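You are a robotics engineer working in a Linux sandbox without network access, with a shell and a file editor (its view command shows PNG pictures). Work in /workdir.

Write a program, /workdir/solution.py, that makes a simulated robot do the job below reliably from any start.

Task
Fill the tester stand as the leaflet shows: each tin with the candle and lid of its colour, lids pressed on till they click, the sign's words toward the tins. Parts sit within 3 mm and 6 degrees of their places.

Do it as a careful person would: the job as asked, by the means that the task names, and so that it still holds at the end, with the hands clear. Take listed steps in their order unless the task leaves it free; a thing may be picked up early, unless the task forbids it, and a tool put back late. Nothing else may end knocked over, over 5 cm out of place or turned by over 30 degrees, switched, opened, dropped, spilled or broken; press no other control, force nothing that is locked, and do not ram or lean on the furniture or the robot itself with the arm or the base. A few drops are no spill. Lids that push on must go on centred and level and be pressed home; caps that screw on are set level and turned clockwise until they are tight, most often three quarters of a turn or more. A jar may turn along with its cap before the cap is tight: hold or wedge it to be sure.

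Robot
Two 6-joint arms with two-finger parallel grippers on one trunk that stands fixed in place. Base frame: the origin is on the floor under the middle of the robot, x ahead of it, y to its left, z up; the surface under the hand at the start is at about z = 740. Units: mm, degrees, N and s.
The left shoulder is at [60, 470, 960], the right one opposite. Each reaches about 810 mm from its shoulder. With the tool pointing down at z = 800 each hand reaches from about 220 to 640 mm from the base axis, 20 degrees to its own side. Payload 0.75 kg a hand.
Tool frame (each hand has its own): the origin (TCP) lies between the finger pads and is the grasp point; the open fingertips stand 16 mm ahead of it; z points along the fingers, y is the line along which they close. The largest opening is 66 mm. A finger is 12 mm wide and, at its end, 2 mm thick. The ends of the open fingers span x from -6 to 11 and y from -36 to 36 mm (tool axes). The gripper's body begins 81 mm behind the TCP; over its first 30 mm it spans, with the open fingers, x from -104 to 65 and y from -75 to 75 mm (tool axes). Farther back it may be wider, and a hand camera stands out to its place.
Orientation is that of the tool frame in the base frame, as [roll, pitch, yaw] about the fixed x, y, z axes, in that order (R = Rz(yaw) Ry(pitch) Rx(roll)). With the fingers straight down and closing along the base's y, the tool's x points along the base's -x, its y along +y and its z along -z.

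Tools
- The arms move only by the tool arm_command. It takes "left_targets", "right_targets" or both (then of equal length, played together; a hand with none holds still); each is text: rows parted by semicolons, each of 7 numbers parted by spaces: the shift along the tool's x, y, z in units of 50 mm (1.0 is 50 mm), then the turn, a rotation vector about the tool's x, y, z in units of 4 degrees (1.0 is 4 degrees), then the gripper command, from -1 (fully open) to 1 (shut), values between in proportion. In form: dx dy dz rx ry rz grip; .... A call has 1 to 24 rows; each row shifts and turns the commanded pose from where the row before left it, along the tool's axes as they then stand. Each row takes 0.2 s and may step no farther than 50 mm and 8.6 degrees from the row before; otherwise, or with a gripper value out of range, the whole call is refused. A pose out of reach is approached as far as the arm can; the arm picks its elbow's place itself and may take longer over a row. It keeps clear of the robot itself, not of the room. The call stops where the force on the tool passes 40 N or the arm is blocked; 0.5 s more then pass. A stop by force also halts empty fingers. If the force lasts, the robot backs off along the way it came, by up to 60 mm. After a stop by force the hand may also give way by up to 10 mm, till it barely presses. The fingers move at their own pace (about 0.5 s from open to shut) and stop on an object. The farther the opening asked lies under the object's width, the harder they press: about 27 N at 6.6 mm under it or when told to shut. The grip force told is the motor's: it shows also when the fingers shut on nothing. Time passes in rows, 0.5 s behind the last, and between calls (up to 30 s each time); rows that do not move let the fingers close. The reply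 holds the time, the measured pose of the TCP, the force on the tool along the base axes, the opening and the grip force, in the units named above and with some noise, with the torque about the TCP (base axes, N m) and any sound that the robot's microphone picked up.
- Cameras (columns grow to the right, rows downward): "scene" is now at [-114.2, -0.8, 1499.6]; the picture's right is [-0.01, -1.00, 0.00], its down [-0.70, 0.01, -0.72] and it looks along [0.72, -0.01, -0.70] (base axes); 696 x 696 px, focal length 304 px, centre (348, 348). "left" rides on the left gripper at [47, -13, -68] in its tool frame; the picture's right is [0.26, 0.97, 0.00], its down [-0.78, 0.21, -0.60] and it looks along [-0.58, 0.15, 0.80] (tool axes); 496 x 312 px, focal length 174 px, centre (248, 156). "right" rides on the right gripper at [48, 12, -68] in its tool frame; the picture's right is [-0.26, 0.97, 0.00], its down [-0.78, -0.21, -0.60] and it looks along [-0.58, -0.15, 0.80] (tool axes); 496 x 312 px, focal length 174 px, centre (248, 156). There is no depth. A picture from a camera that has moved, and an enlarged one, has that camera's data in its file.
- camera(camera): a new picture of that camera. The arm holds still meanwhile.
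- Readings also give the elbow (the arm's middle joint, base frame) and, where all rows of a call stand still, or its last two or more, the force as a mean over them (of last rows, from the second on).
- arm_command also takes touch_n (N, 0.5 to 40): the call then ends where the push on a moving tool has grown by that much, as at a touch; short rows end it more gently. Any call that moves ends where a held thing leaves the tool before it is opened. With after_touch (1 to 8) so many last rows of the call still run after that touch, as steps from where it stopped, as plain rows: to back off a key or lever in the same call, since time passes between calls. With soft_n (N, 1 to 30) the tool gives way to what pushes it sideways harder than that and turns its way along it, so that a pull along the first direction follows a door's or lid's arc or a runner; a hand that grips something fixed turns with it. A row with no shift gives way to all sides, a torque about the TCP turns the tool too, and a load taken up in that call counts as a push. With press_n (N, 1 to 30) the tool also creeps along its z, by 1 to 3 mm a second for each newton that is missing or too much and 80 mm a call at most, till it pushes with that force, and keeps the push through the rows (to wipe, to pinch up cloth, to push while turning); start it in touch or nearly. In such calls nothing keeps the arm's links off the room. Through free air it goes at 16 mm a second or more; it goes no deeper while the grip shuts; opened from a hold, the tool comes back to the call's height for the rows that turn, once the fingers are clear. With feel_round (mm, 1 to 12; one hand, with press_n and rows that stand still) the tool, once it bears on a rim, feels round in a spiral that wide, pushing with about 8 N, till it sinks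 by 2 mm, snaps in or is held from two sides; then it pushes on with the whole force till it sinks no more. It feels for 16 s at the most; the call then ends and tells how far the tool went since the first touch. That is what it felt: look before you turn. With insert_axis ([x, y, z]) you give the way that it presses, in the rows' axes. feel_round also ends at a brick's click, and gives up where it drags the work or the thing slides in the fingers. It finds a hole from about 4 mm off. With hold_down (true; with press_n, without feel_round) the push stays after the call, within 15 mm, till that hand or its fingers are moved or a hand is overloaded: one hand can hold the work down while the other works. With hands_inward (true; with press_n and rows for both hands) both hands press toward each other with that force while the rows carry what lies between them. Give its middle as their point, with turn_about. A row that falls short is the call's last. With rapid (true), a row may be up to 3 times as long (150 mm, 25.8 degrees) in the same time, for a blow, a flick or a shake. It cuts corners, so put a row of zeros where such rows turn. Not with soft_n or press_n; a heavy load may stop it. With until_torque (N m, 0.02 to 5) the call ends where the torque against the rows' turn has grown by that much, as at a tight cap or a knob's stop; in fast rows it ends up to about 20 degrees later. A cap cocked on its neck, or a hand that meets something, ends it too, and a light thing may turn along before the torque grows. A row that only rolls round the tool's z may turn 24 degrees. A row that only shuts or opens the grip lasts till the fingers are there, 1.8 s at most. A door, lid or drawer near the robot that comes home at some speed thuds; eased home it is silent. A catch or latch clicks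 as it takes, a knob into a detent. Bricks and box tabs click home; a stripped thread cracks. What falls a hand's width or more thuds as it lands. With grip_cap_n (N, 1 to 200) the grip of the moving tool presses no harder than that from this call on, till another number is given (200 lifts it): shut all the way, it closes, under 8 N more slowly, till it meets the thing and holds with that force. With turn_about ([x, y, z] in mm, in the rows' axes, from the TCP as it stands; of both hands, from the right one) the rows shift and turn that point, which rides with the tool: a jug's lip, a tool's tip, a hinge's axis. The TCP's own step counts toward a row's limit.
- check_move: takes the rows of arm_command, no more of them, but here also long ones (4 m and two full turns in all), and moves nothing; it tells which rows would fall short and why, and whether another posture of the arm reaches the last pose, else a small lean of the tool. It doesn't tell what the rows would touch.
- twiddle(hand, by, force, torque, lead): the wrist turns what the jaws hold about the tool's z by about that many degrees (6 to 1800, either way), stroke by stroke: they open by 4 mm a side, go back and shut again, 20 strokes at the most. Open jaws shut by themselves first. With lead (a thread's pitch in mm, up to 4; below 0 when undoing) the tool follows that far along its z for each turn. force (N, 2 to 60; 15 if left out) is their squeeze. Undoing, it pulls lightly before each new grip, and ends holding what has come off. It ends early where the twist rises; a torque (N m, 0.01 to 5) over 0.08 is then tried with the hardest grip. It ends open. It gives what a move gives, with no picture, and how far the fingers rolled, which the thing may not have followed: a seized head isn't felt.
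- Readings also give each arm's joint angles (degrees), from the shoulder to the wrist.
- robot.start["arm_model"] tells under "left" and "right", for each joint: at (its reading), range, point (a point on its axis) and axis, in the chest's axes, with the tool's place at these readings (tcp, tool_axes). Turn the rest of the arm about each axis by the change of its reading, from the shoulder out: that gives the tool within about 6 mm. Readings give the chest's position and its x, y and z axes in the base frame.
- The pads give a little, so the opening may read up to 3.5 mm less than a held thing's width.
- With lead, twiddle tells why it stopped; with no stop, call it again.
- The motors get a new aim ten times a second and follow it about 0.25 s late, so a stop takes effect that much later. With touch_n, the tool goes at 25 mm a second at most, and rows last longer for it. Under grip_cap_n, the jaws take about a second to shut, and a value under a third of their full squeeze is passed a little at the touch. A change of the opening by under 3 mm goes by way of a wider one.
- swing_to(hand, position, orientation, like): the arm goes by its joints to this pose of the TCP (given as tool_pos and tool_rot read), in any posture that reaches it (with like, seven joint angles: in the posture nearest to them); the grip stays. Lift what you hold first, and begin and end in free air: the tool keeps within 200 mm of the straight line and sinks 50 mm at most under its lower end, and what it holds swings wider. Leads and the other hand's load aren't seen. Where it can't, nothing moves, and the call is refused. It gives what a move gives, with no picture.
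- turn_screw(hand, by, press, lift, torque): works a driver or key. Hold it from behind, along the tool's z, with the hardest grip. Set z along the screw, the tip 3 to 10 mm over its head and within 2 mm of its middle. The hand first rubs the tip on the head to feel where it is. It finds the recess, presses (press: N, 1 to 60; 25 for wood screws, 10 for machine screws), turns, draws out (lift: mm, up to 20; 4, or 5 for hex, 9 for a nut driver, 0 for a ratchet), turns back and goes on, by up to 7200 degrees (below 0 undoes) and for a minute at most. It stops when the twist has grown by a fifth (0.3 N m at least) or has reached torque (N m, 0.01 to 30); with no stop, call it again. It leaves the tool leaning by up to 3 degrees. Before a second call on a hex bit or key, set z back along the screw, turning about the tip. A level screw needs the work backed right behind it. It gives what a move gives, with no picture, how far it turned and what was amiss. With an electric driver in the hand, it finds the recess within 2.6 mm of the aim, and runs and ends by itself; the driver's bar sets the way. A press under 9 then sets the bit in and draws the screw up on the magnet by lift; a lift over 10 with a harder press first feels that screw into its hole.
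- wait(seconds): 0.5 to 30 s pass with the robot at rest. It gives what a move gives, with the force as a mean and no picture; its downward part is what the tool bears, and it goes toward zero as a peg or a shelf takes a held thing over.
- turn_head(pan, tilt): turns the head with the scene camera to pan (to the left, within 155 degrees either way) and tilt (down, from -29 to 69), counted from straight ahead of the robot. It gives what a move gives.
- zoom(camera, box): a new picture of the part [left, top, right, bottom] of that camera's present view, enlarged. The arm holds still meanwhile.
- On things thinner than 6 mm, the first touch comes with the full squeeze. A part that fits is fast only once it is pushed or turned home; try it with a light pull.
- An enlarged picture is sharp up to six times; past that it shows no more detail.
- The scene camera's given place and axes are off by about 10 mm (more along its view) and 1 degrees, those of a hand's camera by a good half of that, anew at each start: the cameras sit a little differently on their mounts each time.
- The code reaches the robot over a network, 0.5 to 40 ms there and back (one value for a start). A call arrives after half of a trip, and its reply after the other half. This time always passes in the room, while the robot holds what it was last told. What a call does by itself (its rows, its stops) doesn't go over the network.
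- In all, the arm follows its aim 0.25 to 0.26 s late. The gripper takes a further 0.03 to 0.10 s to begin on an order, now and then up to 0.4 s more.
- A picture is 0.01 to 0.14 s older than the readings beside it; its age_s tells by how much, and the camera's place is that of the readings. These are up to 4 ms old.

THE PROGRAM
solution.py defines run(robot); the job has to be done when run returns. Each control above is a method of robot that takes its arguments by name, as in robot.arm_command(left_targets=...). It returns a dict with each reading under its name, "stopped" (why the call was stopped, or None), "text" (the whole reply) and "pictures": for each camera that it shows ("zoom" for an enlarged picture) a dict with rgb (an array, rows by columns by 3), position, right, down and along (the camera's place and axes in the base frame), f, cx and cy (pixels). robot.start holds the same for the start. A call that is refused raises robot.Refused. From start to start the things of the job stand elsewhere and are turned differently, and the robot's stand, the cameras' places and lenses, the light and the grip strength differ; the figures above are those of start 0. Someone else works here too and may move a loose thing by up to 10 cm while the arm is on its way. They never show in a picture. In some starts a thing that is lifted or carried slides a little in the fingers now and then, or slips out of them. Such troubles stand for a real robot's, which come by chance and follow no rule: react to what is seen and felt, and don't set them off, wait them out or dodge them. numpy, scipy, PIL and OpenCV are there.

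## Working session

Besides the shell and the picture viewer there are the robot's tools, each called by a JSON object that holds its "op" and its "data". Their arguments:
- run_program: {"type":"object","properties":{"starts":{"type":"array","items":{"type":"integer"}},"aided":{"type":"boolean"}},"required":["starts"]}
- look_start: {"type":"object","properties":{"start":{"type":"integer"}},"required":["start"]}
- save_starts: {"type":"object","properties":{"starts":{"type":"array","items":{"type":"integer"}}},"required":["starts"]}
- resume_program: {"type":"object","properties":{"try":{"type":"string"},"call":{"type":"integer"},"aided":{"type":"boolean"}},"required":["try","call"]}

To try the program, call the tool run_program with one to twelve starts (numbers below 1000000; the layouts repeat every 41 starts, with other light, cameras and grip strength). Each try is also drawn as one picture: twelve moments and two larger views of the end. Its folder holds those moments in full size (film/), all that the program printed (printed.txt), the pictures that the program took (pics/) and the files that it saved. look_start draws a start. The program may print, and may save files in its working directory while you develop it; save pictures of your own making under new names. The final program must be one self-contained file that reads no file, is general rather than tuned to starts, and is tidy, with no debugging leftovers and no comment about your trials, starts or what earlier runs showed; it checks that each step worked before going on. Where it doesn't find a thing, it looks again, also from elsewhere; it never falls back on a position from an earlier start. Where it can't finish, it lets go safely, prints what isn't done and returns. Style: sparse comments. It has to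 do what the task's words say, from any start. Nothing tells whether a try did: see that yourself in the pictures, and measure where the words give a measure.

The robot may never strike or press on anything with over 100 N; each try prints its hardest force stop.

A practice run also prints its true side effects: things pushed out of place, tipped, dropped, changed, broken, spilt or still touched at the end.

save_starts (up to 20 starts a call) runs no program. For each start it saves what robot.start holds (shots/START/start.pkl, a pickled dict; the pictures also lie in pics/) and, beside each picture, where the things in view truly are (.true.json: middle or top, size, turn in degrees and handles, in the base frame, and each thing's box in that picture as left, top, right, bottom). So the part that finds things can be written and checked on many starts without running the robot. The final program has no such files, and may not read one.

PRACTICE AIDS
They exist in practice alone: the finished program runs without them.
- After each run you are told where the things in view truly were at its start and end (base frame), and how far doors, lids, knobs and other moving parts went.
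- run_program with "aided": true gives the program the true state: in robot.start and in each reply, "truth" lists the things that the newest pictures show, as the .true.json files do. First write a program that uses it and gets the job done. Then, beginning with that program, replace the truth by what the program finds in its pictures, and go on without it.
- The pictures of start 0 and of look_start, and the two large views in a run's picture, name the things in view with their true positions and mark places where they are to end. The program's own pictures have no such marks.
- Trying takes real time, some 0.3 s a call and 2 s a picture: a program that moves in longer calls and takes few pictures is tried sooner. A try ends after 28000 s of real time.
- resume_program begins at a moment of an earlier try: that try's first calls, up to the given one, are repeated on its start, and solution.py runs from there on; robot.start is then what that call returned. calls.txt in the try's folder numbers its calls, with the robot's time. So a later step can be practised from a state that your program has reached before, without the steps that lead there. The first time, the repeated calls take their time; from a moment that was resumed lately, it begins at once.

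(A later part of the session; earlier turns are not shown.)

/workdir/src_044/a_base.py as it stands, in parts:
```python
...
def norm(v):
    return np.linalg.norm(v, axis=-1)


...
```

{"op": "run_program", "data": {"starts": [31,32,33,34,35,36,37,38,39,40]}}

```text
start 31: the program ran to its end; ended at 357 s after 315 calls; force stops 0; side effects: none; picture: runs/045_start31/film.png
truly, at the start (base frame, mm): tester stand middle [431.0, 26.0, 761.0], turned 59.0 degrees; pink tester tin middle [557.0, 198.0, 767.0], turned -90.0 degrees; pink tester candle middle [412.0, 429.0, 755.0], turned -81.0 degrees; purple tester tin middle [564.0, 307.0, 767.0], turned -84.0 degrees; purple tester candle middle [602.0, -34.0, 763.0], turned 166.0 degrees; green tester tin middle [304.0, 222.0, 758.0], turned -70.0 degrees; green tester candle middle [550.0, 407.0, 755.0], turned 77.0 degrees; scent sign middle [415.0, -138.0, 786.0], turned -90.0 degrees; pink tester lid middle [587.0, -111.0, 755.0], turned 68.0 degrees; purple tester lid middle [683.0, -225.0, 746.0], turned 174.0 degrees; green tester lid middle [341.0, -180.0, 755.0], turned 10.0 degrees; grey kit board middle [465.0, 30.0, 752.0], turned -90.0 degrees
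truly, at the end (base frame, mm): tester stand middle [431.0, 26.0, 761.0], turned 59.0 degrees; pink tester tin middle [409.0, -40.0, 779.0], turned -140.0 degrees; pink tester candle middle [408.0, -39.0, 779.0], turned -72.0 degrees; purple tester tin middle [444.0, 19.0, 779.0], turned -115.0 degrees; purple tester candle middle [443.0, 18.0, 779.0], turned -116.0 degrees; green tester tin middle [479.0, 78.0, 779.0], turned -20.0 degrees; green tester candle middle [479.0, 77.0, 779.0], turned 42.0 degrees; scent sign middle [401.0, 44.0, 794.0], turned 59.0 degrees; pink tester lid middle [409.0, -40.0, 793.0], turned 84.0 degrees; purple tester lid middle [444.0, 19.0, 793.0], turned -157.0 degrees; green tester lid middle [479.0, 78.0, 793.0], turned 113.0 degrees; brown shipping carton left bottom flap middle [340.0, -660.0, 749.0], turned to 0.0 degrees (shut 90.0, open 0.0); brown shipping carton front bottom flap middle [336.0, -695.0, 742.0], turned to 0.0 degrees (shut 90.0, open 0.0); brown shipping carton left wall middle [430.0, -660.0, 749.0], turned to 2.0 degrees (shut 90.0, open 0.0); brown shipping carton middle [430.0, -695.0, 742.0], turned -90.0 degrees; purple t-shirt middle [515.0, 702.0, 773.0], its own corners (two of the hem, then the upper outer ends) [[489.0, 658.0, 775.0], [480.0, 681.0, 741.0], [522.0, 742.0, 741.0], [540.0, 585.0, 751.0]], the middle of its top edge [578.0, 695.0, 742.0], 18% lying open
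truly, parts that move: brown shipping carton left bottom flap turns from 90 (shut) to 0 (open) degrees: 0 at the start, 0 to 0 on the way, 0 at the end; brown shipping carton front bottom flap turns from 90 (shut) to 0 (open) degrees: 0 at the start, 0 to 0 on the way, 0 at the end; brown shipping carton left wall turns from 90 (shut) to 0 (open) degrees: 2 at the start, 2 to 2 on the way, 2 at the end; brown shipping carton left top flap turns from 90 (shut) to 0 (open) degrees: 0 at the start, 0 to 0 on the way, 0 at the end

start 32: the program ran to its end; ended at 370 s after 321 calls; force stops 0; side effects: none; picture: runs/045_start32/film.png
truly, at the start (base frame, mm): tester stand middle [499.0, -93.0, 761.0], turned -87.0 degrees; pink tester tin middle [576.0, 358.0, 758.0], turned 21.0 degrees; pink tester candle middle [357.0, 156.0, 764.0], turned -167.0 degrees; purple tester tin middle [585.0, 229.0, 765.0], turned -99.0 degrees; purple tester candle middle [353.0, -49.0, 764.0], turned -154.0 degrees; green tester tin middle [448.0, 101.0, 767.0], turned -59.0 degrees; green tester candle middle [595.0, -76.0, 764.0], turned -157.0 degrees; scent sign middle [432.0, -265.0, 786.0], turned -87.0 degrees; pink tester lid middle [492.0, -298.0, 755.0], turned -85.0 degrees; purple tester lid middle [362.0, -351.0, 755.0], turned -48.0 degrees; green tester lid middle [572.0, -303.0, 755.0], turned -95.0 degrees; grey kit board middle [474.0, -94.0, 752.0], turned -87.0 degrees
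truly, at the end (base frame, mm): tester stand middle [498.0, -92.0, 761.0], turned -87.0 degrees; pink tester tin middle [480.0, -26.0, 779.0], turned 7.0 degrees; pink tester candle middle [481.0, -26.0, 779.0], turned -121.0 degrees; purple tester tin middle [485.0, -93.0, 779.0], turned -82.0 degrees; green tester tin middle [488.0, -161.0, 779.0], turned 18.0 degrees; green tester candle middle [487.0, -161.0, 779.0], turned -132.0 degrees; scent sign middle [532.0, -90.0, 794.0], turned -87.0 degrees; pink tester lid middle [480.0, -26.0, 793.0], turned -145.0 degrees; purple tester lid middle [485.0, -93.0, 793.0], turned 56.0 degrees; green tester lid middle [488.0, -161.0, 793.0], turned -77.0 degrees; brown shipping carton left bottom flap middle [340.0, -760.0, 749.0], turned to 0.0 degrees (shut 90.0, open 0.0); purple t-shirt middle [515.0, 602.0, 773.0], its own corners (two of the hem, then the upper outer ends) [[489.0, 558.0, 775.0], [480.0, 581.0, 741.0], [522.0, 642.0, 741.0], [540.0, 485.0, 751.0]], the middle of its top edge [578.0, 595.0, 742.0], 18% lying open; brown shipping carton front bottom flap middle [336.0, -795.0, 742.0], turned to 0.0 degrees (shut 90.0, open 0.0); brown shipping carton left wall middle [430.0, -760.0, 749.0], turned to 2.0 degrees (shut 90.0, open 0.0); brown shipping carton middle [430.0, -795.0, 742.0], turned -90.0 degrees; brown shipping carton left top flap middle [520.0, -760.0, 749.0], turned to 0.0 degrees (shut 90.0, open 0.0)
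truly, parts that move: brown shipping carton left bottom flap turns from 90 (shut) to 0 (open) degrees: 0 at the start, 0 to 0 on the way, 0 at the end; brown shipping carton left wall turns from 90 (shut) to 0 (open) degrees: 2 at the start, 2 to 2 on the way, 2 at the end; brown shipping carton front bottom flap turns from 90 (shut) to 0 (open) degrees: 0 at the start, 0 to 0 on the way, 0 at the end; brown shipping carton left top flap turns from 90 (shut) to 0 (open) degrees: 0 at the start, 0 to 0 on the way, 0 at the end
Setback: the purple tin is no longer where it was

start 33: the program ran to its end; ended at 365 s after 308 calls; force stops 0; side effects: none; picture: runs/045_start33/film.png
truly, at the start (base frame, mm): tester stand middle [435.0, 97.0, 761.0], turned -13.0 degrees; pink tester tin middle [741.0, 277.0, 758.0], turned 3.0 degrees; pink tester candle middle [302.0, 332.0, 755.0], turned 171.0 degrees; purple tester tin middle [592.0, 46.0, 767.0], turned 174.0 degrees; purple tester candle middle [370.0, 307.0, 760.0], turned -177.0 degrees; green tester tin middle [314.0, -190.0, 763.0], turned 91.0 degrees; green tester candle middle [324.0, -84.0, 761.0], turned 126.0 degrees; scent sign middle [415.0, -188.0, 786.0], turned -90.0 degrees; pink tester lid middle [438.0, -344.0, 752.0], turned -43.0 degrees; purple tester lid middle [512.0, -178.0, 755.0], turned 100.0 degrees; green tester lid middle [557.0, -328.0, 755.0], turned 72.0 degrees; grey kit board middle [465.0, -20.0, 752.0], turned -90.0 degrees
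truly, at the end (base frame, mm): tester stand middle [434.0, 98.0, 761.0], turned -14.0 degrees; pink tester tin middle [365.0, 101.0, 779.0], turned -153.0 degrees; pink tester candle middle [366.0, 101.0, 779.0], turned 151.0 degrees; purple tester tin middle [431.0, 85.0, 779.0], turned 106.0 degrees; purple tester candle middle [432.0, 85.0, 779.0], turned 142.0 degrees; green tester tin middle [498.0, 69.0, 779.0], turned 82.0 degrees; green tester candle middle [498.0, 69.0, 779.0], turned 171.0 degrees; scent sign middle [443.0, 133.0, 794.0], turned -14.0 degrees; pink tester lid middle [365.0, 101.0, 793.0], turned 71.0 degrees; purple tester lid middle [431.0, 85.0, 793.0], turned 62.0 degrees; green tester lid middle [498.0, 69.0, 793.0], turned -1.0 degrees; brown shipping carton left bottom flap middle [340.0, -710.0, 749.0], turned to 0.0 degrees (shut 90.0, open 0.0); brown shipping carton front bottom flap middle [336.0, -745.0, 742.0], turned to 0.0 degrees (shut 90.0, open 0.0); brown shipping carton left wall middle [430.0, -710.0, 749.0], turned to 2.0 degrees (shut 90.0, open 0.0); purple t-shirt middle [515.0, 652.0, 773.0], its own corners (two of the hem, then the upper outer ends) [[489.0, 608.0, 775.0], [480.0, 631.0, 741.0], [522.0, 692.0, 741.0], [539.0, 535.0, 751.0]], the middle of its top edge [578.0, 646.0, 742.0], 18% lying open; brown shipping carton middle [430.0, -745.0, 742.0], turned -90.0 degrees
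truly, parts that move: brown shipping carton left bottom flap turns from 90 (shut) to 0 (open) degrees: 0 at the start, 0 to 0 on the way, 0 at the end; brown shipping carton front bottom flap turns from 90 (shut) to 0 (open) degrees: 0 at the start, 0 to 0 on the way, 0 at the end; brown shipping carton left wall turns from 90 (shut) to 0 (open) degrees: 2 at the start, 2 to 2 on the way, 2 at the end; brown shipping carton left top flap turns from 90 (shut) to 0 (open) degrees: 0 at the start, 0 to 0 on the way, 0 at the end

start 34: the program ran to its end; ended at 384 s after 344 calls; force stops 0; side effects: none; picture: runs/045_start34/film.png
truly, at the start (base frame, mm): tester stand middle [481.0, -65.0, 761.0], turned -90.0 degrees; pink tester tin middle [690.0, 190.0, 758.0], turned 5.0 degrees; pink tester candle middle [311.0, -102.0, 761.0], turned -69.0 degrees; purple tester tin middle [367.0, 237.0, 767.0], turned -33.0 degrees; purple tester candle middle [595.0, 36.0, 762.0], turned -94.0 degrees; green tester tin middle [300.0, 125.0, 763.0], turned -28.0 degrees; green tester candle middle [506.0, 166.0, 764.0], turned 60.0 degrees; scent sign middle [407.0, -234.0, 786.0], turned -90.0 degrees; pink tester lid middle [508.0, -356.0, 755.0], turned -151.0 degrees; purple tester lid middle [584.0, -62.0, 755.0], turned -110.0 degrees; green tester lid middle [335.0, -231.0, 755.0], turned -94.0 degrees; purple t-shirt middle [515.0, 602.0, 773.0], its own corners (two of the hem, then the upper outer ends) [[489.0, 558.0, 775.0], [480.0, 581.0, 741.0], [522.0, 642.0, 741.0], [539.0, 485.0, 751.0]], the middle of its top edge [578.0, 596.0, 742.0], 18% lying open; grey kit board middle [456.0, -65.0, 752.0], turned -90.0 degrees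; folded purple t-shirt middle [474.0, 977.0, 771.0], turned -89.0 degrees; folded purple t-shirt middle [483.0, 982.0, 750.0], turned -91.0 degrees
truly, at the end (base frame, mm): tester stand middle [481.0, -65.0, 761.0], turned -90.0 degrees; pink tester tin middle [467.0, 3.0, 779.0], turned 16.0 degrees; pink tester candle middle [466.0, 3.0, 779.0], turned -30.0 degrees; purple tester tin middle [467.0, -65.0, 779.0], turned 36.0 degrees; purple tester candle middle [466.0, -66.0, 779.0], turned -145.0 degrees; green tester tin middle [467.0, -133.0, 779.0], turned -68.0 degrees; green tester candle middle [468.0, -132.0, 779.0], turned 21.0 degrees; scent sign middle [517.0, -64.0, 794.0], turned -90.0 degrees; pink tester lid middle [467.0, 3.0, 793.0], turned -80.0 degrees; purple tester lid middle [467.0, -65.0, 793.0], turned -103.0 degrees; green tester lid middle [467.0, -133.0, 793.0], turned -46.0 degrees; brown shipping carton left bottom flap middle [340.0, -760.0, 749.0], turned to 0.0 degrees (shut 90.0, open 0.0); purple t-shirt middle [515.0, 602.0, 773.0], its own corners (two of the hem, then the upper outer ends) [[489.0, 558.0, 775.0], [480.0, 581.0, 741.0], [522.0, 642.0, 741.0], [539.0, 485.0, 751.0]], the middle of its top edge [578.0, 596.0, 742.0], 18% lying open; brown shipping carton left wall middle [430.0, -760.0, 749.0], turned to 2.0 degrees (shut 90.0, open 0.0); brown shipping carton front bottom flap middle [336.0, -795.0, 742.0], turned to 0.0 degrees (shut 90.0, open 0.0); brown shipping carton middle [430.0, -795.0, 742.0], turned -90.0 degrees
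truly, parts that move: brown shipping carton left bottom flap turns from 90 (shut) to 0 (open) degrees: 0 at the start, 0 to 0 on the way, 0 at the end; brown shipping carton left wall turns from 90 (shut) to 0 (open) degrees: 2 at the start, 2 to 2 on the way, 2 at the end; brown shipping carton front bottom flap turns from 90 (shut) to 0 (open) degrees: 0 at the start, 0 to 0 on the way, 0 at the end; brown shipping carton left top flap turns from 90 (shut) to 0 (open) degrees: 0 at the start, 0 to 0 on the way, 0 at the end

start 35: the program ran to its end; ended at 420 s after 366 calls; force stops 0; side effects: none; picture: runs/045_start35/film.png
truly, at the start (base frame, mm): tester stand middle [538.0, -26.0, 761.0], turned -90.0 degrees; pink tester tin middle [597.0, 189.0, 767.0], turned 83.0 degrees; pink tester candle middle [364.0, 107.0, 760.0], turned 58.0 degrees; purple tester tin middle [468.0, 278.0, 767.0], turned -176.0 degrees; purple tester candle middle [558.0, 346.0, 755.0], turned 56.0 degrees; green tester tin middle [376.0, 195.0, 765.0], turned 114.0 degrees; green tester candle middle [387.0, 15.0, 764.0], turned 178.0 degrees; scent sign middle [461.0, -194.0, 786.0], turned -90.0 degrees; pink tester lid middle [405.0, -331.0, 754.0], turned 155.0 degrees; purple tester lid middle [568.0, -282.0, 755.0], turned 38.0 degrees; green tester lid middle [403.0, -118.0, 755.0], turned -20.0 degrees; grey kit board middle [513.0, -26.0, 752.0], turned -90.0 degrees
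truly, at the end (base frame, mm): tester stand middle [540.0, -28.0, 761.0], turned -91.0 degrees; pink tester tin middle [527.0, 40.0, 779.0], turned 67.0 degrees; pink tester candle middle [527.0, 39.0, 779.0], turned 147.0 degrees; purple tester tin middle [526.0, -28.0, 779.0], turned 77.0 degrees; purple tester candle middle [526.0, -27.0, 779.0], turned -62.0 degrees; green tester tin middle [524.0, -96.0, 779.0], turned -137.0 degrees; scent sign middle [576.0, -28.0, 794.0], turned -91.0 degrees; pink tester lid middle [527.0, 40.0, 793.0], turned -63.0 degrees; purple tester lid middle [526.0, -28.0, 793.0], turned 25.0 degrees; green tester lid middle [524.0, -96.0, 793.0], turned -27.0 degrees; brown shipping carton left bottom flap middle [390.0, -710.0, 749.0], turned to 0.0 degrees (shut 90.0, open 0.0); brown shipping carton front bottom flap middle [386.0, -745.0, 742.0], turned to 0.0 degrees (shut 90.0, open 0.0); brown shipping carton left wall middle [480.0, -710.0, 749.0], turned to 2.0 degrees (shut 90.0, open 0.0); brown shipping carton middle [480.0, -745.0, 742.0], turned -90.0 degrees; purple t-shirt middle [565.0, 652.0, 773.0], its own corners (two of the hem, then the upper outer ends) [[539.0, 608.0, 775.0], [530.0, 631.0, 741.0], [572.0, 692.0, 741.0], [590.0, 535.0, 751.0]], the middle of its top edge [628.0, 645.0, 742.0], 18% lying open; brown shipping carton left top flap middle [570.0, -710.0, 749.0], turned to 0.0 degrees (shut 90.0, open 0.0)
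truly, parts that move: brown shipping carton left bottom flap turns from 90 (shut) to 0 (open) degrees: 0 at the start, 0 to 0 on the way, 0 at the end; brown shipping carton front bottom flap turns from 90 (shut) to 0 (open) degrees: 0 at the start, 0 to 0 on the way, 0 at the end; brown shipping carton left wall turns from 90 (shut) to 0 (open) degrees: 2 at the start, 2 to 2 on the way, 2 at the end; brown shipping carton left top flap turns from 90 (shut) to 0 (open) degrees: 0 at the start, 0 to 0 on the way, 0 at the end
Setback: the right arm stopped: stopped in row 8 (right hand): the held thing left the tool; the commanded pose is now the measured one

start 36: the program ran to its end; ended at 436 s after 374 calls; force stops 0; side effects: none; picture: runs/045_start36/film.png
truly, at the start (base frame, mm): tester stand middle [503.0, 74.0, 761.0], turned 72.0 degrees; pink tester tin middle [546.0, 249.0, 767.0], turned 39.0 degrees; pink tester candle middle [642.0, 400.0, 762.0], turned -100.0 degrees; purple tester tin middle [564.0, 352.0, 767.0], turned -89.0 degrees; purple tester candle middle [345.0, 225.0, 755.0], turned -66.0 degrees; green tester tin middle [376.0, -2.0, 765.0], turned 176.0 degrees; green tester candle middle [555.0, 446.0, 755.0], turned -50.0 degrees; scent sign middle [465.0, -88.0, 786.0], turned -90.0 degrees; pink tester lid middle [488.0, -255.0, 751.0], turned -175.0 degrees; purple tester lid middle [618.0, -263.0, 746.0], turned 168.0 degrees; green tester lid middle [591.0, -95.0, 755.0], turned -73.0 degrees; grey kit board middle [515.0, 80.0, 752.0], turned -90.0 degrees
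truly, at the end (base frame, mm): tester stand middle [503.0, 74.0, 761.0], turned 72.0 degrees; pink tester tin middle [496.0, 5.0, 779.0], turned -19.0 degrees; purple tester tin middle [517.0, 70.0, 779.0], turned -121.0 degrees; green tester tin middle [538.0, 135.0, 779.0], turned -146.0 degrees; scent sign middle [469.0, 86.0, 794.0], turned 72.0 degrees; pink tester lid middle [496.0, 5.0, 793.0], turned -83.0 degrees; purple tester lid middle [517.0, 70.0, 793.0], turned 137.0 degrees; green tester lid middle [538.0, 135.0, 793.0], turned -104.0 degrees; brown shipping carton left bottom flap middle [390.0, -610.0, 749.0], turned to 0.0 degrees (shut 90.0, open 0.0); brown shipping carton front bottom flap middle [386.0, -645.0, 742.0], turned to 0.0 degrees (shut 90.0, open 0.0); brown shipping carton left wall middle [480.0, -610.0, 749.0], turned to 2.0 degrees (shut 90.0, open 0.0); brown shipping carton middle [480.0, -645.0, 742.0], turned -90.0 degrees; brown shipping carton back bottom flap middle [386.0, -815.0, 752.0], turned to 0.0 degrees (shut 90.0, open 0.0); brown shipping carton left top flap middle [570.0, -610.0, 749.0], turned to 0.0 degrees (shut 90.0, open 0.0); brown shipping carton back wall middle [480.0, -815.0, 752.0], turned to 178.0 degrees (shut 90.0, open 0.0); brown shipping carton front top flap middle [574.0, -645.0, 742.0], turned to 0.0 degrees (shut 90.0, open 0.0)
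truly, parts that move: brown shipping carton left bottom flap turns from 90 (shut) to 0 (open) degrees: 0 at the start, 0 to 0 on the way, 0 at the end; brown shipping carton front bottom flap turns from 90 (shut) to 0 (open) degrees: 0 at the start, 0 to 0 on the way, 0 at the end; brown shipping carton left wall turns from 90 (shut) to 0 (open) degrees: 2 at the start, 2 to 2 on the way, 2 at the end; brown shipping carton back bottom flap turns from 90 (shut) to 0 (open) degrees: 0 at the start, 0 to 0 on the way, 0 at the end; brown shipping carton left top flap turns from 90 (shut) to 0 (open) degrees: 0 at the start, 0 to 0 on the way, 0 at the end; brown shipping carton front top flap turns from 90 (shut) to 0 (open) degrees: 0 at the start, 0 to 0 on the way, 0 at the end; brown shipping carton back wall turns from 90 (shut) to 0 (open) degrees: 178 at the start, 178 to 178 on the way, 178 at the end
Setback: the pink candle is no longer where it was

start 37: the program ran to its end; ended at 360 s after 315 calls; force stops 0; side effects: none; picture: runs/045_start37/film.png
truly, at the start (base frame, mm): tester stand middle [495.0, -42.0, 761.0], turned 92.0 degrees; pink tester tin middle [386.0, 65.0, 767.0], turned 104.0 degrees; pink tester candle middle [350.0, 133.0, 764.0], turned 95.0 degrees; purple tester tin middle [517.0, 362.0, 758.0], turned 47.0 degrees; purple tester candle middle [545.0, 251.0, 764.0], turned 119.0 degrees; green tester tin middle [402.0, 425.0, 758.0], turned -122.0 degrees; green tester candle middle [445.0, 190.0, 764.0], turned 142.0 degrees; scent sign middle [403.0, -196.0, 786.0], turned -86.0 degrees; pink tester lid middle [357.0, -108.0, 755.0], turned -159.0 degrees; purple tester lid middle [492.0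, -207.0, 755.0], turned -91.0 degrees; green tester lid middle [351.0, -287.0, 755.0], turned -100.0 degrees; grey kit board middle [441.0, -25.0, 752.0], turned -86.0 degrees
truly, at the end (base frame, mm): tester stand middle [496.0, -42.0, 761.0], turned 92.0 degrees; pink tester tin middle [513.0, -109.0, 779.0], turned 82.0 degrees; purple tester tin middle [511.0, -42.0, 779.0], turned 96.0 degrees; purple tester candle middle [511.0, -43.0, 779.0], turned 166.0 degrees; green tester tin middle [508.0, 26.0, 779.0], turned -90.0 degrees; green tester candle middle [508.0, 25.0, 779.0], turned -180.0 degrees; scent sign middle [459.0, -43.0, 794.0], turned 92.0 degrees; pink tester lid middle [513.0, -109.0, 793.0], turned -122.0 degrees; purple tester lid middle [511.0, -42.0, 793.0], turned -127.0 degrees; green tester lid middle [508.0, 26.0, 793.0], turned -168.0 degrees; brown shipping carton left bottom flap middle [340.0, -660.0, 749.0], turned to 0.0 degrees (shut 90.0, open 0.0); brown shipping carton front bottom flap middle [336.0, -695.0, 742.0], turned to 0.0 degrees (shut 90.0, open 0.0); brown shipping carton left wall middle [430.0, -660.0, 749.0], turned to 2.0 degrees (shut 90.0, open 0.0); brown shipping carton middle [430.0, -695.0, 742.0], turned -90.0 degrees; purple t-shirt middle [515.0, 702.0, 773.0], its own corners (two of the hem, then the upper outer ends) [[489.0, 658.0, 775.0], [480.0, 681.0, 741.0], [522.0, 742.0, 741.0], [540.0, 585.0, 751.0]], the middle of its top edge [578.0, 695.0, 742.0], 18% lying open; brown shipping carton left top flap middle [520.0, -660.0, 749.0], turned to 0.0 degrees (shut 90.0, open 0.0)
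truly, parts that move: brown shipping carton left bottom flap turns from 90 (shut) to 0 (open) degrees: 0 at the start, 0 to 0 on the way, 0 at the end; brown shipping carton front bottom flap turns from 90 (shut) to 0 (open) degrees: 0 at the start, 0 to 0 on the way, 0 at the end; brown shipping carton left wall turns from 90 (shut) to 0 (open) degrees: 2 at the start, 2 to 2 on the way, 2 at the end; brown shipping carton left top flap turns from 90 (shut) to 0 (open) degrees: 0 at the start, 0 to 0 on the way, 0 at the end

start 38: the program ran to its end; ended at 360 s after 340 calls; force stops 0; side effects: none; picture: runs/045_start38/film.png
truly, at the start (base frame, mm): tester stand middle [490.0, 80.0, 761.0], turned -90.0 degrees; pink tester tin middle [557.0, 404.0, 764.0], turned 7.0 degrees; pink tester candle middle [458.0, 344.0, 764.0], turned -18.0 degrees; purple tester tin middle [737.0, 324.0, 758.0], turned -29.0 degrees; purple tester candle middle [384.0, 38.0, 764.0], turned -101.0 degrees; green tester tin middle [603.0, 87.0, 765.0], turned 76.0 degrees; green tester candle middle [391.0, 235.0, 764.0], turned 149.0 degrees; scent sign middle [415.0, -88.0, 786.0], turned -90.0 degrees; pink tester lid middle [554.0, -244.0, 752.0], turned 150.0 degrees; purple tester lid middle [581.0, -112.0, 755.0], turned -166.0 degrees; green tester lid middle [303.0, 13.0, 746.0], turned 155.0 degrees; grey kit board middle [465.0, 80.0, 752.0], turned -90.0 degrees
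truly, at the end (base frame, mm): tester stand middle [490.0, 80.0, 761.0], turned -90.0 degrees; pink tester tin middle [476.0, 148.0, 779.0], turned -58.0 degrees; purple tester tin middle [476.0, 81.0, 779.0], turned -23.0 degrees; green tester tin middle [476.0, 12.0, 779.0], turned 3.0 degrees; scent sign middle [526.0, 80.0, 794.0], turned -90.0 degrees; pink tester lid middle [476.0, 148.0, 793.0], turned -138.0 degrees; purple tester lid middle [476.0, 81.0, 793.0], turned -172.0 degrees; green tester lid middle [476.0, 12.0, 793.0], turned 145.0 degrees; brown shipping carton left bottom flap middle [340.0, -610.0, 749.0], turned to 0.0 degrees (shut 90.0, open 0.0); brown shipping carton front bottom flap middle [336.0, -645.0, 742.0], turned to 0.0 degrees (shut 90.0, open 0.0); brown shipping carton left wall middle [430.0, -610.0, 749.0], turned to 2.0 degrees (shut 90.0, open 0.0); brown shipping carton middle [430.0, -645.0, 742.0], turned -90.0 degrees; brown shipping carton back bottom flap middle [336.0, -815.0, 752.0], turned to 0.0 degrees (shut 90.0, open 0.0); brown shipping carton left top flap middle [520.0, -610.0, 749.0], turned to 0.0 degrees (shut 90.0, open 0.0); brown shipping carton front top flap middle [524.0, -645.0, 742.0], turned to 0.0 degrees (shut 90.0, open 0.0); brown shipping carton back wall middle [430.0, -815.0, 752.0], turned to 178.0 degrees (shut 90.0, open 0.0)
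truly, parts that move: brown shipping carton left bottom flap turns from 90 (shut) to 0 (open) degrees: 0 at the start, 0 to 0 on the way, 0 at the end; brown shipping carton front bottom flap turns from 90 (shut) to 0 (open) degrees: 0 at the start, 0 to 0 on the way, 0 at the end; brown shipping carton left wall turns from 90 (shut) to 0 (open) degrees: 2 at the start, 2 to 2 on the way, 2 at the end; brown shipping carton back bottom flap turns from 90 (shut) to 0 (open) degrees: 0 at the start, 0 to 0 on the way, 0 at the end; brown shipping carton left top flap turns from 90 (shut) to 0 (open) degrees: 0 at the start, 0 to 0 on the way, 0 at the end; brown shipping carton front top flap turns from 90 (shut) to 0 (open) degrees: 0 at the start, 0 to 0 on the way, 0 at the end; brown shipping carton back wall turns from 90 (shut) to 0 (open) degrees: 178 at the start, 178 to 178 on the way, 178 at the end

start 39: the program ran to its end; ended at 419 s after 379 calls; force stops 0; side effects: none; picture: runs/045_start39/film.png
truly, at the start (base frame, mm): tester stand middle [424.0, -159.0, 761.0], turned 171.0 degrees; pink tester tin middle [299.0, 31.0, 758.0], turned 106.0 degrees; pink tester candle middle [451.0, 296.0, 755.0], turned -89.0 degrees; purple tester tin middle [302.0, 154.0, 758.0], turned 58.0 degrees; purple tester candle middle [646.0, 231.0, 755.0], turned 62.0 degrees; green tester tin middle [477.0, 135.0, 767.0], turned -85.0 degrees; green tester candle middle [583.0, -96.0, 764.0], turned -81.0 degrees; scent sign middle [415.0, -288.0, 786.0], turned -90.0 degrees; pink tester lid middle [349.0, -366.0, 755.0], turned -63.0 degrees; purple tester lid middle [503.0, -299.0, 755.0], turned -134.0 degrees; green tester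 lid middle [568.0, -402.0, 755.0], turned 52.0 degrees; grey kit board middle [465.0, -120.0, 752.0], turned -90.0 degrees
truly, at the end (base frame, mm): tester stand middle [424.0, -159.0, 761.0], turned 171.0 degrees; pink tester tin middle [494.0, -155.0, 779.0], turned 77.0 degrees; purple tester tin middle [427.0, -145.0, 779.0], turned -18.0 degrees; purple tester candle middle [428.0, -145.0, 779.0], turned 13.0 degrees; green tester tin middle [360.0, -134.0, 779.0], turned -66.0 degrees; green tester candle middle [360.0, -133.0, 779.0], turned -22.0 degrees; scent sign middle [419.0, -194.0, 794.0], turned 171.0 degrees; pink tester lid middle [494.0, -155.0, 793.0], turned -33.0 degrees; purple tester lid middle [427.0, -145.0, 793.0], turned -102.0 degrees; green tester lid middle [360.0, -134.0, 793.0], turned 93.0 degrees; purple t-shirt middle [515.0, 552.0, 773.0], its own corners (two of the hem, then the upper outer ends) [[489.0, 508.0, 775.0], [480.0, 531.0, 741.0], [522.0, 592.0, 741.0], [539.0, 435.0, 751.0]], the middle of its top edge [578.0, 546.0, 742.0], 18% lying open; brown shipping carton left bottom flap middle [340.0, -810.0, 749.0], turned to 0.0 degrees (shut 90.0, open 0.0); brown shipping carton left wall middle [430.0, -810.0, 749.0], turned to 2.0 degrees (shut 90.0, open 0.0); brown shipping carton front bottom flap middle [336.0, -845.0, 742.0], turned to 0.0 degrees (shut 90.0, open 0.0); brown shipping carton middle [430.0, -845.0, 742.0], turned -90.0 degrees; brown shipping carton left top flap middle [520.0, -810.0, 749.0], turned to 0.0 degrees (shut 90.0, open 0.0)
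truly, parts that move: brown shipping carton left bottom flap turns from 90 (shut) to 0 (open) degrees: 0 at the start, 0 to 0 on the way, 0 at the end; brown shipping carton left wall turns from 90 (shut) to 0 (open) degrees: 2 at the start, 2 to 2 on the way, 2 at the end; brown shipping carton front bottom flap turns from 90 (shut) to 0 (open) degrees: 0 at the start, 0 to 0 on the way, 0 at the end; brown shipping carton left top flap turns from 90 (shut) to 0 (open) degrees: 0 at the start, 0 to 0 on the way, 0 at the end

start 40: the program ran to its end; ended at 394 s after 319 calls; force stops 0; side effects: none; picture: runs/045_start40/film.png
truly, at the start (base frame, mm): tester stand middle [490.0, -20.0, 761.0], turned -90.0 degrees; pink tester tin middle [674.0, 364.0, 758.0], turned 80.0 degrees; pink tester candle middle [312.0, 31.0, 760.0], turned 71.0 degrees; purple tester tin middle [379.0, 354.0, 758.0], turned 115.0 degrees; purple tester candle middle [459.0, 215.0, 764.0], turned -6.0 degrees; green tester tin middle [590.0, 248.0, 767.0], turned -151.0 degrees; green tester candle middle [521.0, 408.0, 755.0], turned 127.0 degrees; scent sign middle [415.0, -188.0, 786.0], turned -90.0 degrees; pink tester lid middle [352.0, -45.0, 755.0], turned 171.0 degrees; purple tester lid middle [360.0, -217.0, 755.0], turned -40.0 degrees; green tester lid middle [555.0, -209.0, 755.0], turned 69.0 degrees; grey kit board middle [465.0, -20.0, 752.0], turned -90.0 degrees; tester stand leaflet middle [754.0, -76.0, 873.0], turned -84.0 degrees
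truly, at the end (base frame, mm): tester stand middle [487.0, -18.0, 761.0], turned -90.0 degrees; pink tester tin middle [474.0, 50.0, 779.0], turned 43.0 degrees; purple tester tin middle [474.0, -18.0, 779.0], turned 165.0 degrees; green tester tin middle [474.0, -85.0, 779.0], turned -122.0 degrees; scent sign middle [524.0, -17.0, 794.0], turned -90.0 degrees; pink tester lid middle [474.0, 50.0, 793.0], turned -173.0 degrees; purple tester lid middle [474.0, -18.0, 793.0], turned -86.0 degrees; green tester lid middle [474.0, -85.0, 793.0], turned 84.0 degrees; brown shipping carton left bottom flap middle [340.0, -710.0, 749.0], turned to 0.0 degrees (shut 90.0, open 0.0); brown shipping carton front bottom flap middle [336.0, -745.0, 742.0], turned to 0.0 degrees (shut 90.0, open 0.0); brown shipping carton left wall middle [430.0, -710.0, 749.0], turned to 2.0 degrees (shut 90.0, open 0.0); purple t-shirt middle [515.0, 652.0, 773.0], its own corners (two of the hem, then the upper outer ends) [[489.0, 608.0, 775.0], [480.0, 631.0, 741.0], [522.0, 692.0, 741.0], [539.0, 535.0, 751.0]], the middle of its top edge [578.0, 646.0, 742.0], 18% lying open; brown shipping carton middle [430.0, -745.0, 742.0], turned -90.0 degrees; brown shipping carton left top flap middle [520.0, -710.0, 749.0], turned to 0.0 degrees (shut 90.0, open 0.0); brown shipping carton front top flap middle [524.0, -745.0, 742.0], turned to 0.0 degrees (shut 90.0, open 0.0); brown shipping carton back bottom flap middle [337.0, -915.0, 752.0], turned to 0.0 degrees (shut 90.0, open 0.0)
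truly, parts that move: brown shipping carton left bottom flap turns from 90 (shut) to 0 (open) degrees: 0 at the start, 0 to 0 on the way, 0 at the end; brown shipping carton front bottom flap turns from 90 (shut) to 0 (open) degrees: 0 at the start, 0 to 0 on the way, 0 at the end; brown shipping carton left wall turns from 90 (shut) to 0 (open) degrees: 2 at the start, 2 to 2 on the way, 2 at the end; brown shipping carton left top flap turns from 90 (shut) to 0 (open) degrees: 0 at the start, 0 to 0 on the way, 0 at the end; brown shipping carton front top flap turns from 90 (shut) to 0 (open) degrees: 0 at the start, 0 to 0 on the way, 0 at the end; brown shipping carton back bottom flap turns from 90 (shut) to 0 (open) degrees: 0 at the start, 0 to 0 on the way, 0 at the end
Setback: the purple lid is no longer where it was
```

```bash
cd /workdir; python3 - <<'E'
import numpy as np
D={31:((431,26,59),[(409,-40),(444,19),(479,78)],[(409,-40),(444,19),(479,78)],(401,44,59)),
32:((498,-92,-87),[(480,-26),(485,-93),(488,-161)],[(480,-26),(485,-93),(488,-161)],(532,-90,-87)),
33:((434,98,-14),[(365,101),(431,85),(498,69)],[(365,101),(431,85),(498,69)],(443,133,-14)),
34:((481,-65,-90),[(467,3),(467,-65),(467,-133)],[(467,3),(467,-65),(467,-133)],(517,-64,-90)),
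35:((540,-28,-91),[(527,40),(526,-28),(524,-96)],[(527,40),(526,-28),(524,-96)],(576,-28,-91)),
36:((503,74,72),[(496,5),(517,70),(538,135)],[(496,5),(517,70),(538,135)],(469,86,72)),
37:((496,-42,92),[(513,-109),(511,-42),(508,26)],[(513,-109),(511,-42),(508,26)],(459,-43,92)),
38:((490,80,-90),[(476,148),(476,81),(476,12)],[(476,148),(476,81),(476,12)],(526,80,-90)),
39:((424,-159,171),[(494,-155),(427,-145),(360,-134)],[(494,-155),(427,-145),(360,-134)],(419,-194,171)),
40:((487,-18,-90),[(474,50),(474,-18),(474,-85)],[(474,50),(474,-18),(474,-85)],(524,-17,-90))}
for s,((x,y,a),tins,lids,sg) in D.items():
    c,n=np.cos(np.radians(a)),np.sin(np.radians(a)); R=np.array([[c,-n],[n,c]])
    P=[R@[68*(i-1),-14]+[x,y] for i in range(3)]
    print(s,'tins/lids off',[round(float(np.linalg.norm(p-t)),1) for p,t in zip(P,tins)],'sign off',round(float(np.linalg.norm(R@[0,36]+[x,y]-sg[:2])),1),'turn',sg[2]-a)
E
head -5 runs/045_start35/calls.txt | cut -c1-300; for d in runs/045*; do echo $d snap $(grep -ci "snap" $d/calls.txt) thud $(grep -ci thud $d/calls.txt) left $(grep -c "left the tool" $d/calls.txt) pics $(ls $d/pics | wc -l); done; grep -n -i -E "left the tool|thud" runs/045_start35/calls.txt | cut -c1-200; ls runs/045_start35/pics | head
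```

```text
31 tins/lids off [1.1, 1.0, 1.3] sign off 1.0 turn 0
32 tins/lids off [1.3, 1.0, 0.6] sign off 2.0 turn 0
33 tins/lids off [0.4, 0.7, 1.7] sign off 0.3 turn 0
34 tins/lids off [0.0, 0.0, 0.0] sign off 1.0 turn 0
35 tins/lids off [0.3, 0.2, 0.9] sign off 0.6 turn 0
36 tins/lids off [0.7, 0.8, 0.9] sign off 0.9 turn 0
37 tins/lids off [0.8, 1.1, 0.6] sign off 1.1 turn 0
38 tins/lids off [0.0, 1.0, 0.0] sign off 0.0 turn 0
39 tins/lids off [1.0, 0.8, 1.1] sign off 0.8 turn 0
40 tins/lids off [1.0, 1.0, 1.4] sign off 1.4 turn 0
1 2.3 s swing_to
2 4.8 s swing_to
3 4.8 s camera
4 4.9 s zoom
5 7.5 s zoom
runs/045_start31 snap 0 thud 0 left 0 pics 194
runs/045_start32 snap 0 thud 0 left 0 pics 198
runs/045_start33 snap 0 thud 0 left 0 pics 188
runs/045_start34 snap 0 thud 0 left 0 pics 208
runs/045_start35 snap 0 thud 0 left 0 pics 218
runs/045_start36 snap 0 thud 0 left 0 pics 234
runs/045_start37 snap 0 thud 0 left 0 pics 194
runs/045_start38 snap 0 thud 0 left 0 pics 208
runs/045_start39 snap 0 thud 0 left 0 pics 226
runs/045_start40 snap 0 thud 0 left 0 pics 200
000_left.json
000_left.png
000_right.json
000_right.png
000_scene.json
000_scene.png
003_scene.json
003_scene.png
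004_zoom.json
004_zoom.png
```

View /workdir/runs/045_start35/film.png

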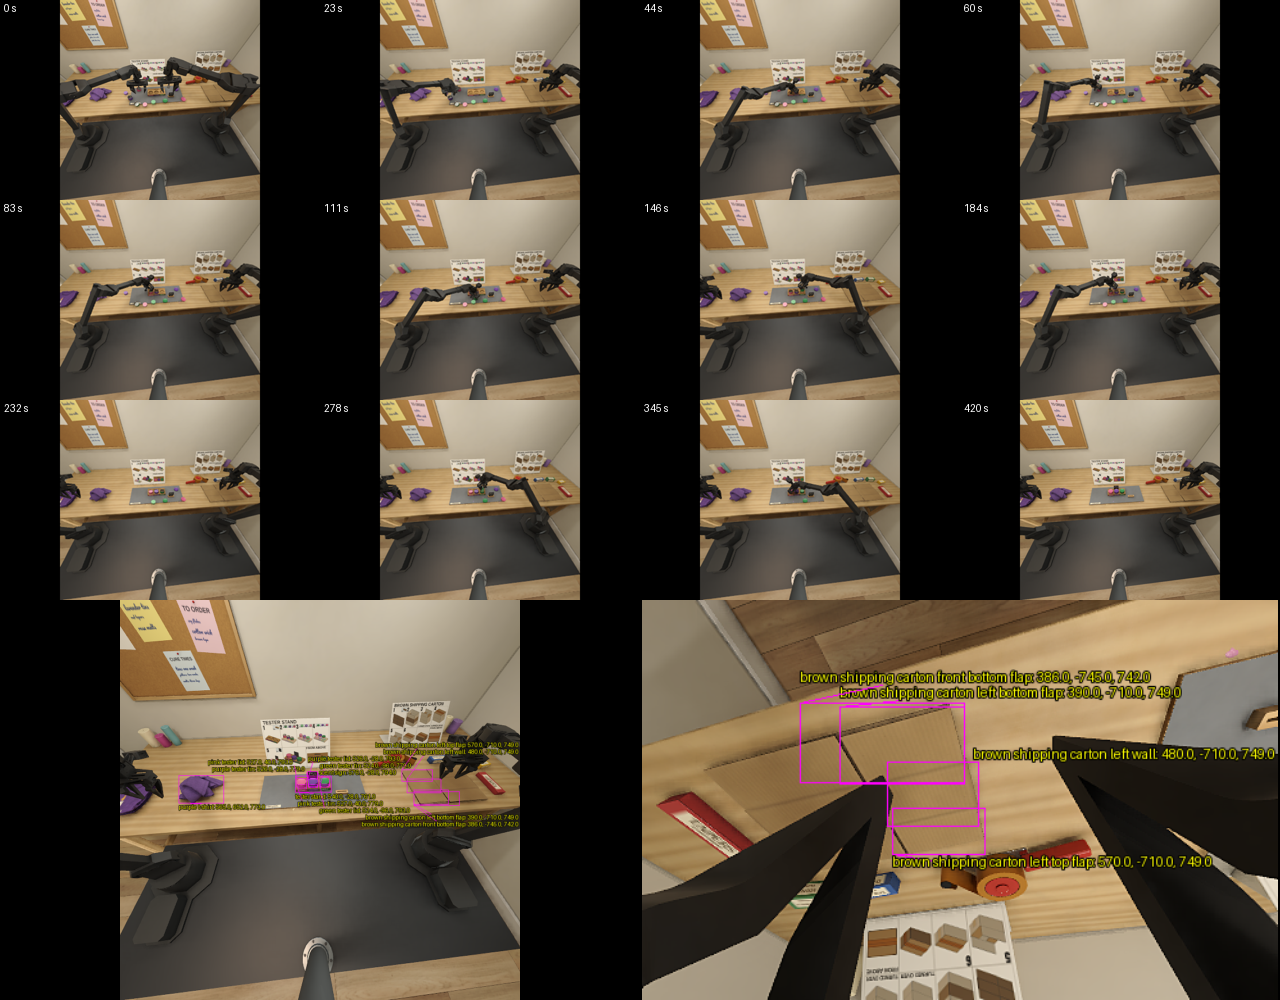

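```bash
cd /workdir; python3 - <<'E'
import glob,json,numpy as np,cv2
S={31:(431,26),32:(498,-92),33:(434,98),34:(481,-65),35:(540,-28),36:(503,74),37:(496,-42),38:(490,80),39:(424,-159),40:(487,-18)}
def crop(f,p,half,size):
    j=json.load(open(f[:-4]+'.json')); im=cv2.imread(f)
    g=lambda *k:[j[x] for x in k if x in j][0]
    d=np.array(p)-g('position'); z=d@g('along'); fo=g('f')
    u=np.array([fo*(d@g('right'))/z+g('cx'),fo*(d@g('down'))/z+g('cy')]); k=size[0]/(2*half*fo/z)
    M=np.array([[k,0,size[0]/2-k*u[0]],[0,k,size[1]/2-k*u[1]]])
    o=cv2.warpAffine(im,M,size,flags=cv2.INTER_CUBIC); cv2.putText(o,f.split('start')[1][:2]+':'+f.split('/')[-1][:3],(2,12),0,.45,(0,255,255),1); return o,fo
rows=[]
for s,p in S.items():
    L=[crop(f,[*p,785],125,(150,105)) for f in sorted(glob.glob(f'runs/045_start{s}/pics/*_zoom.png'))]
    f0=L[1][1]; L=[o for o,fo in L if abs(fo/f0-1)<.15]
    L=L[-10:]; rows.append(np.hstack(L))
cv2.imwrite('dev/m.png',np.vstack(rows))
L=[crop(f,[500,-100,760],330,(400,220)) for f in sorted(glob.glob('runs/045_start35/pics/*_zoom.png'))]
f0=L[1][1]; L=[o for o,fo in L if abs(fo/f0-1)<.15][-12:]
cv2.imwrite('dev/m2.png',np.vstack([np.hstack(L[i:i+3]) for i in range(0,12,3)]))
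E
```

```text
(no output)
```

View /workdir/dev/m.png

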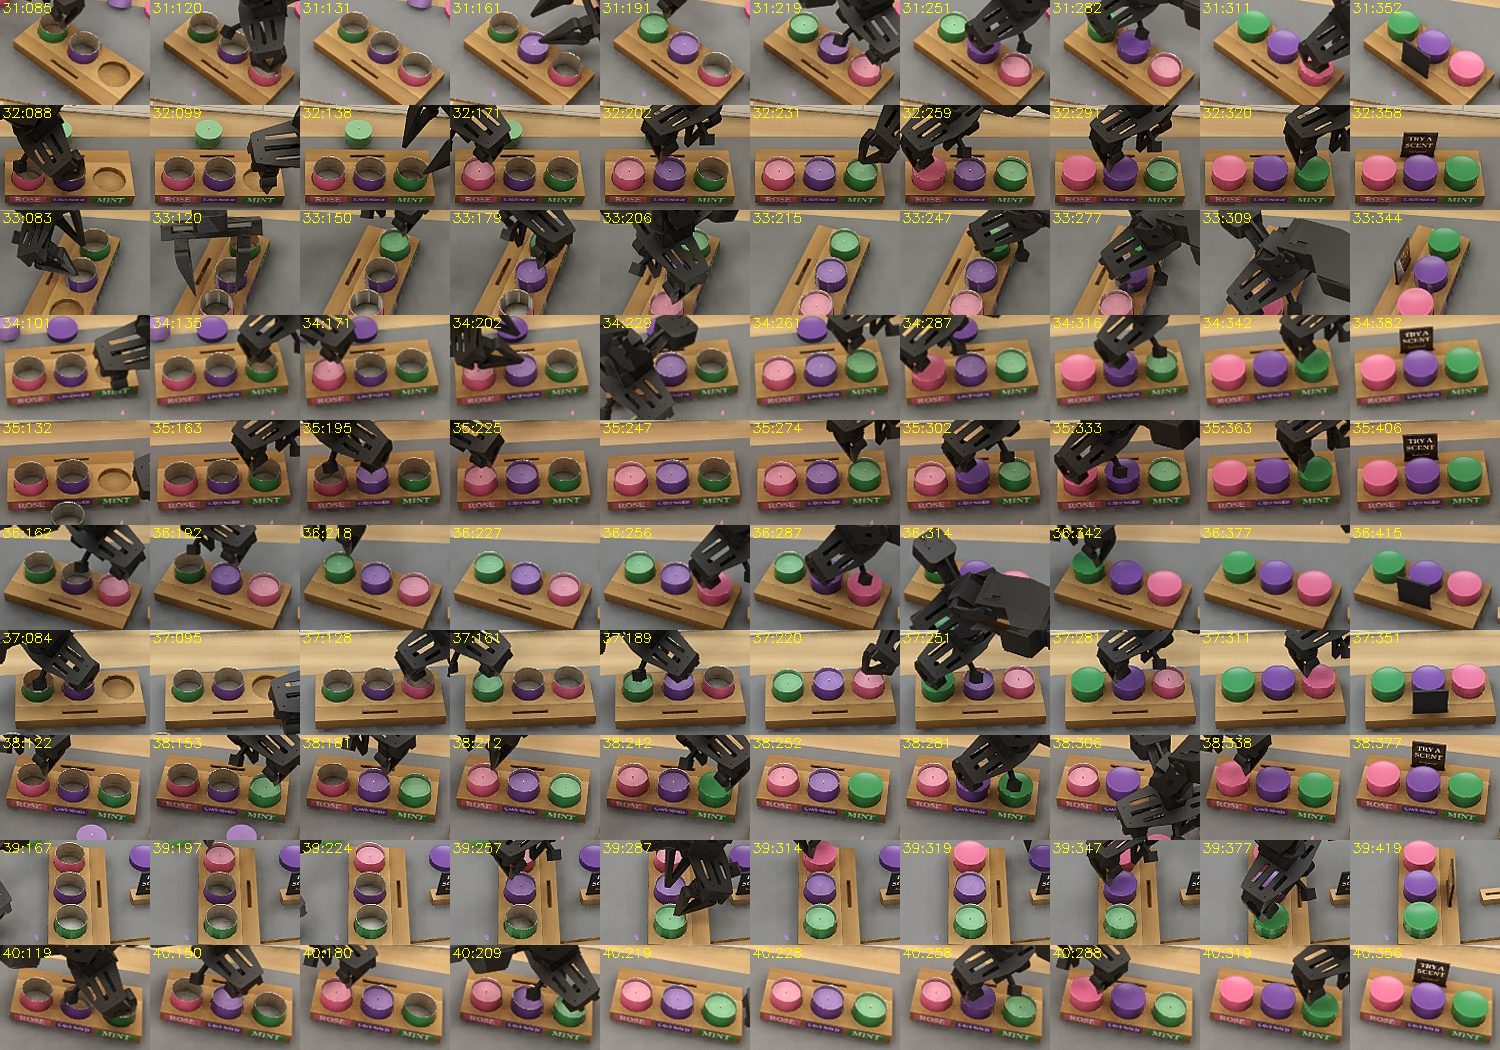

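View /workdir/dev/m2.png

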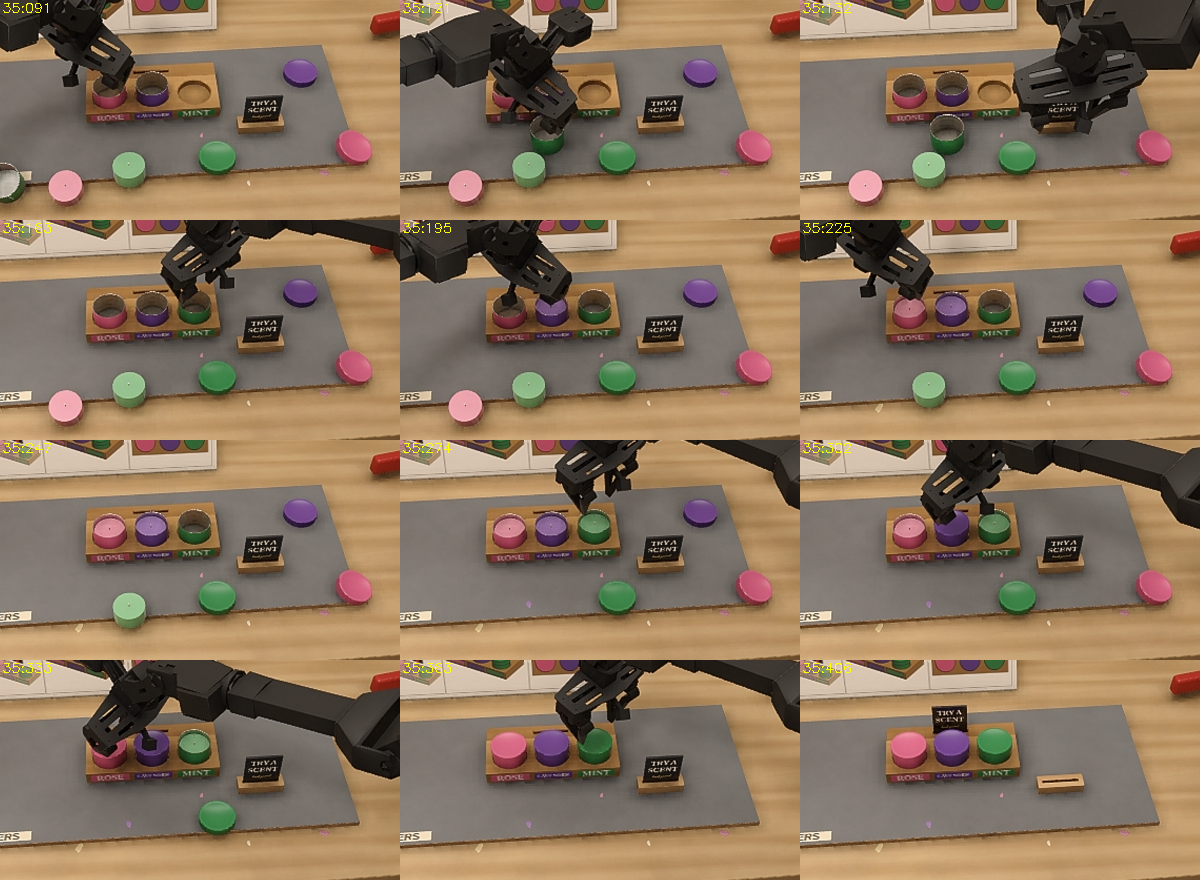

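```bash
cd /workdir; for s in 32 36 40; do echo $s $(ls runs/045_start$s/pics/*_zoom.png | xargs -n1 basename | cut -c1-3 | tr '\n' ' '); done; ls runs/045_start35/pics/2[2-4]*.png | xargs -n1 basename | tr '\n' ' '; python3 - <<'E'
import glob,json,numpy as np,cv2
rows=[]
def tile(f):
    im=cv2.imread(f); h=im.shape[0]
    o=cv2.resize(im[int(.3*h):int(.7*h)] if 'zoom' in f else im,(380,152) ,interpolation=cv2.INTER_AREA)
    cv2.putText(o,f.split('start')[1][:2]+':'+f.split('/')[-1][:3],(2,12),0,.45,(0,255,255),1); return o
for s,idx in ((32,[1,2,3,4]),(36,[4,5,6,7]),(40,[8,9,10,11])):
    L=sorted(glob.glob(f'runs/045_start{s}/pics/*_zoom.png'))
    rows.append(np.hstack([tile(L[i]) for i in idx]))
L=[f for f in sorted(glob.glob('runs/045_start35/pics/*_right.png')) if 225<int(f.split('/')[-1][:3])<252][-4:]
rows.append(np.hstack([tile(f) for f in L]))
cv2.imwrite('dev/m.png',np.vstack(rows))
E
```

```text
32 004 005 013 046 054 088 099 138 171 202 231 259 291 320 336 339 342 358
36 004 005 013 052 085 119 126 162 192 218 227 256 287 314 342 358 362 366 377 393 396 399 415
40 004 005 013 051 085 119 150 180 209 219 228 258 288 319 334 338 341 356
224_left.png 225_zoom.png 231_right.png 233_right.png 237_right.png 241_right.png 247_zoom.png 
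```

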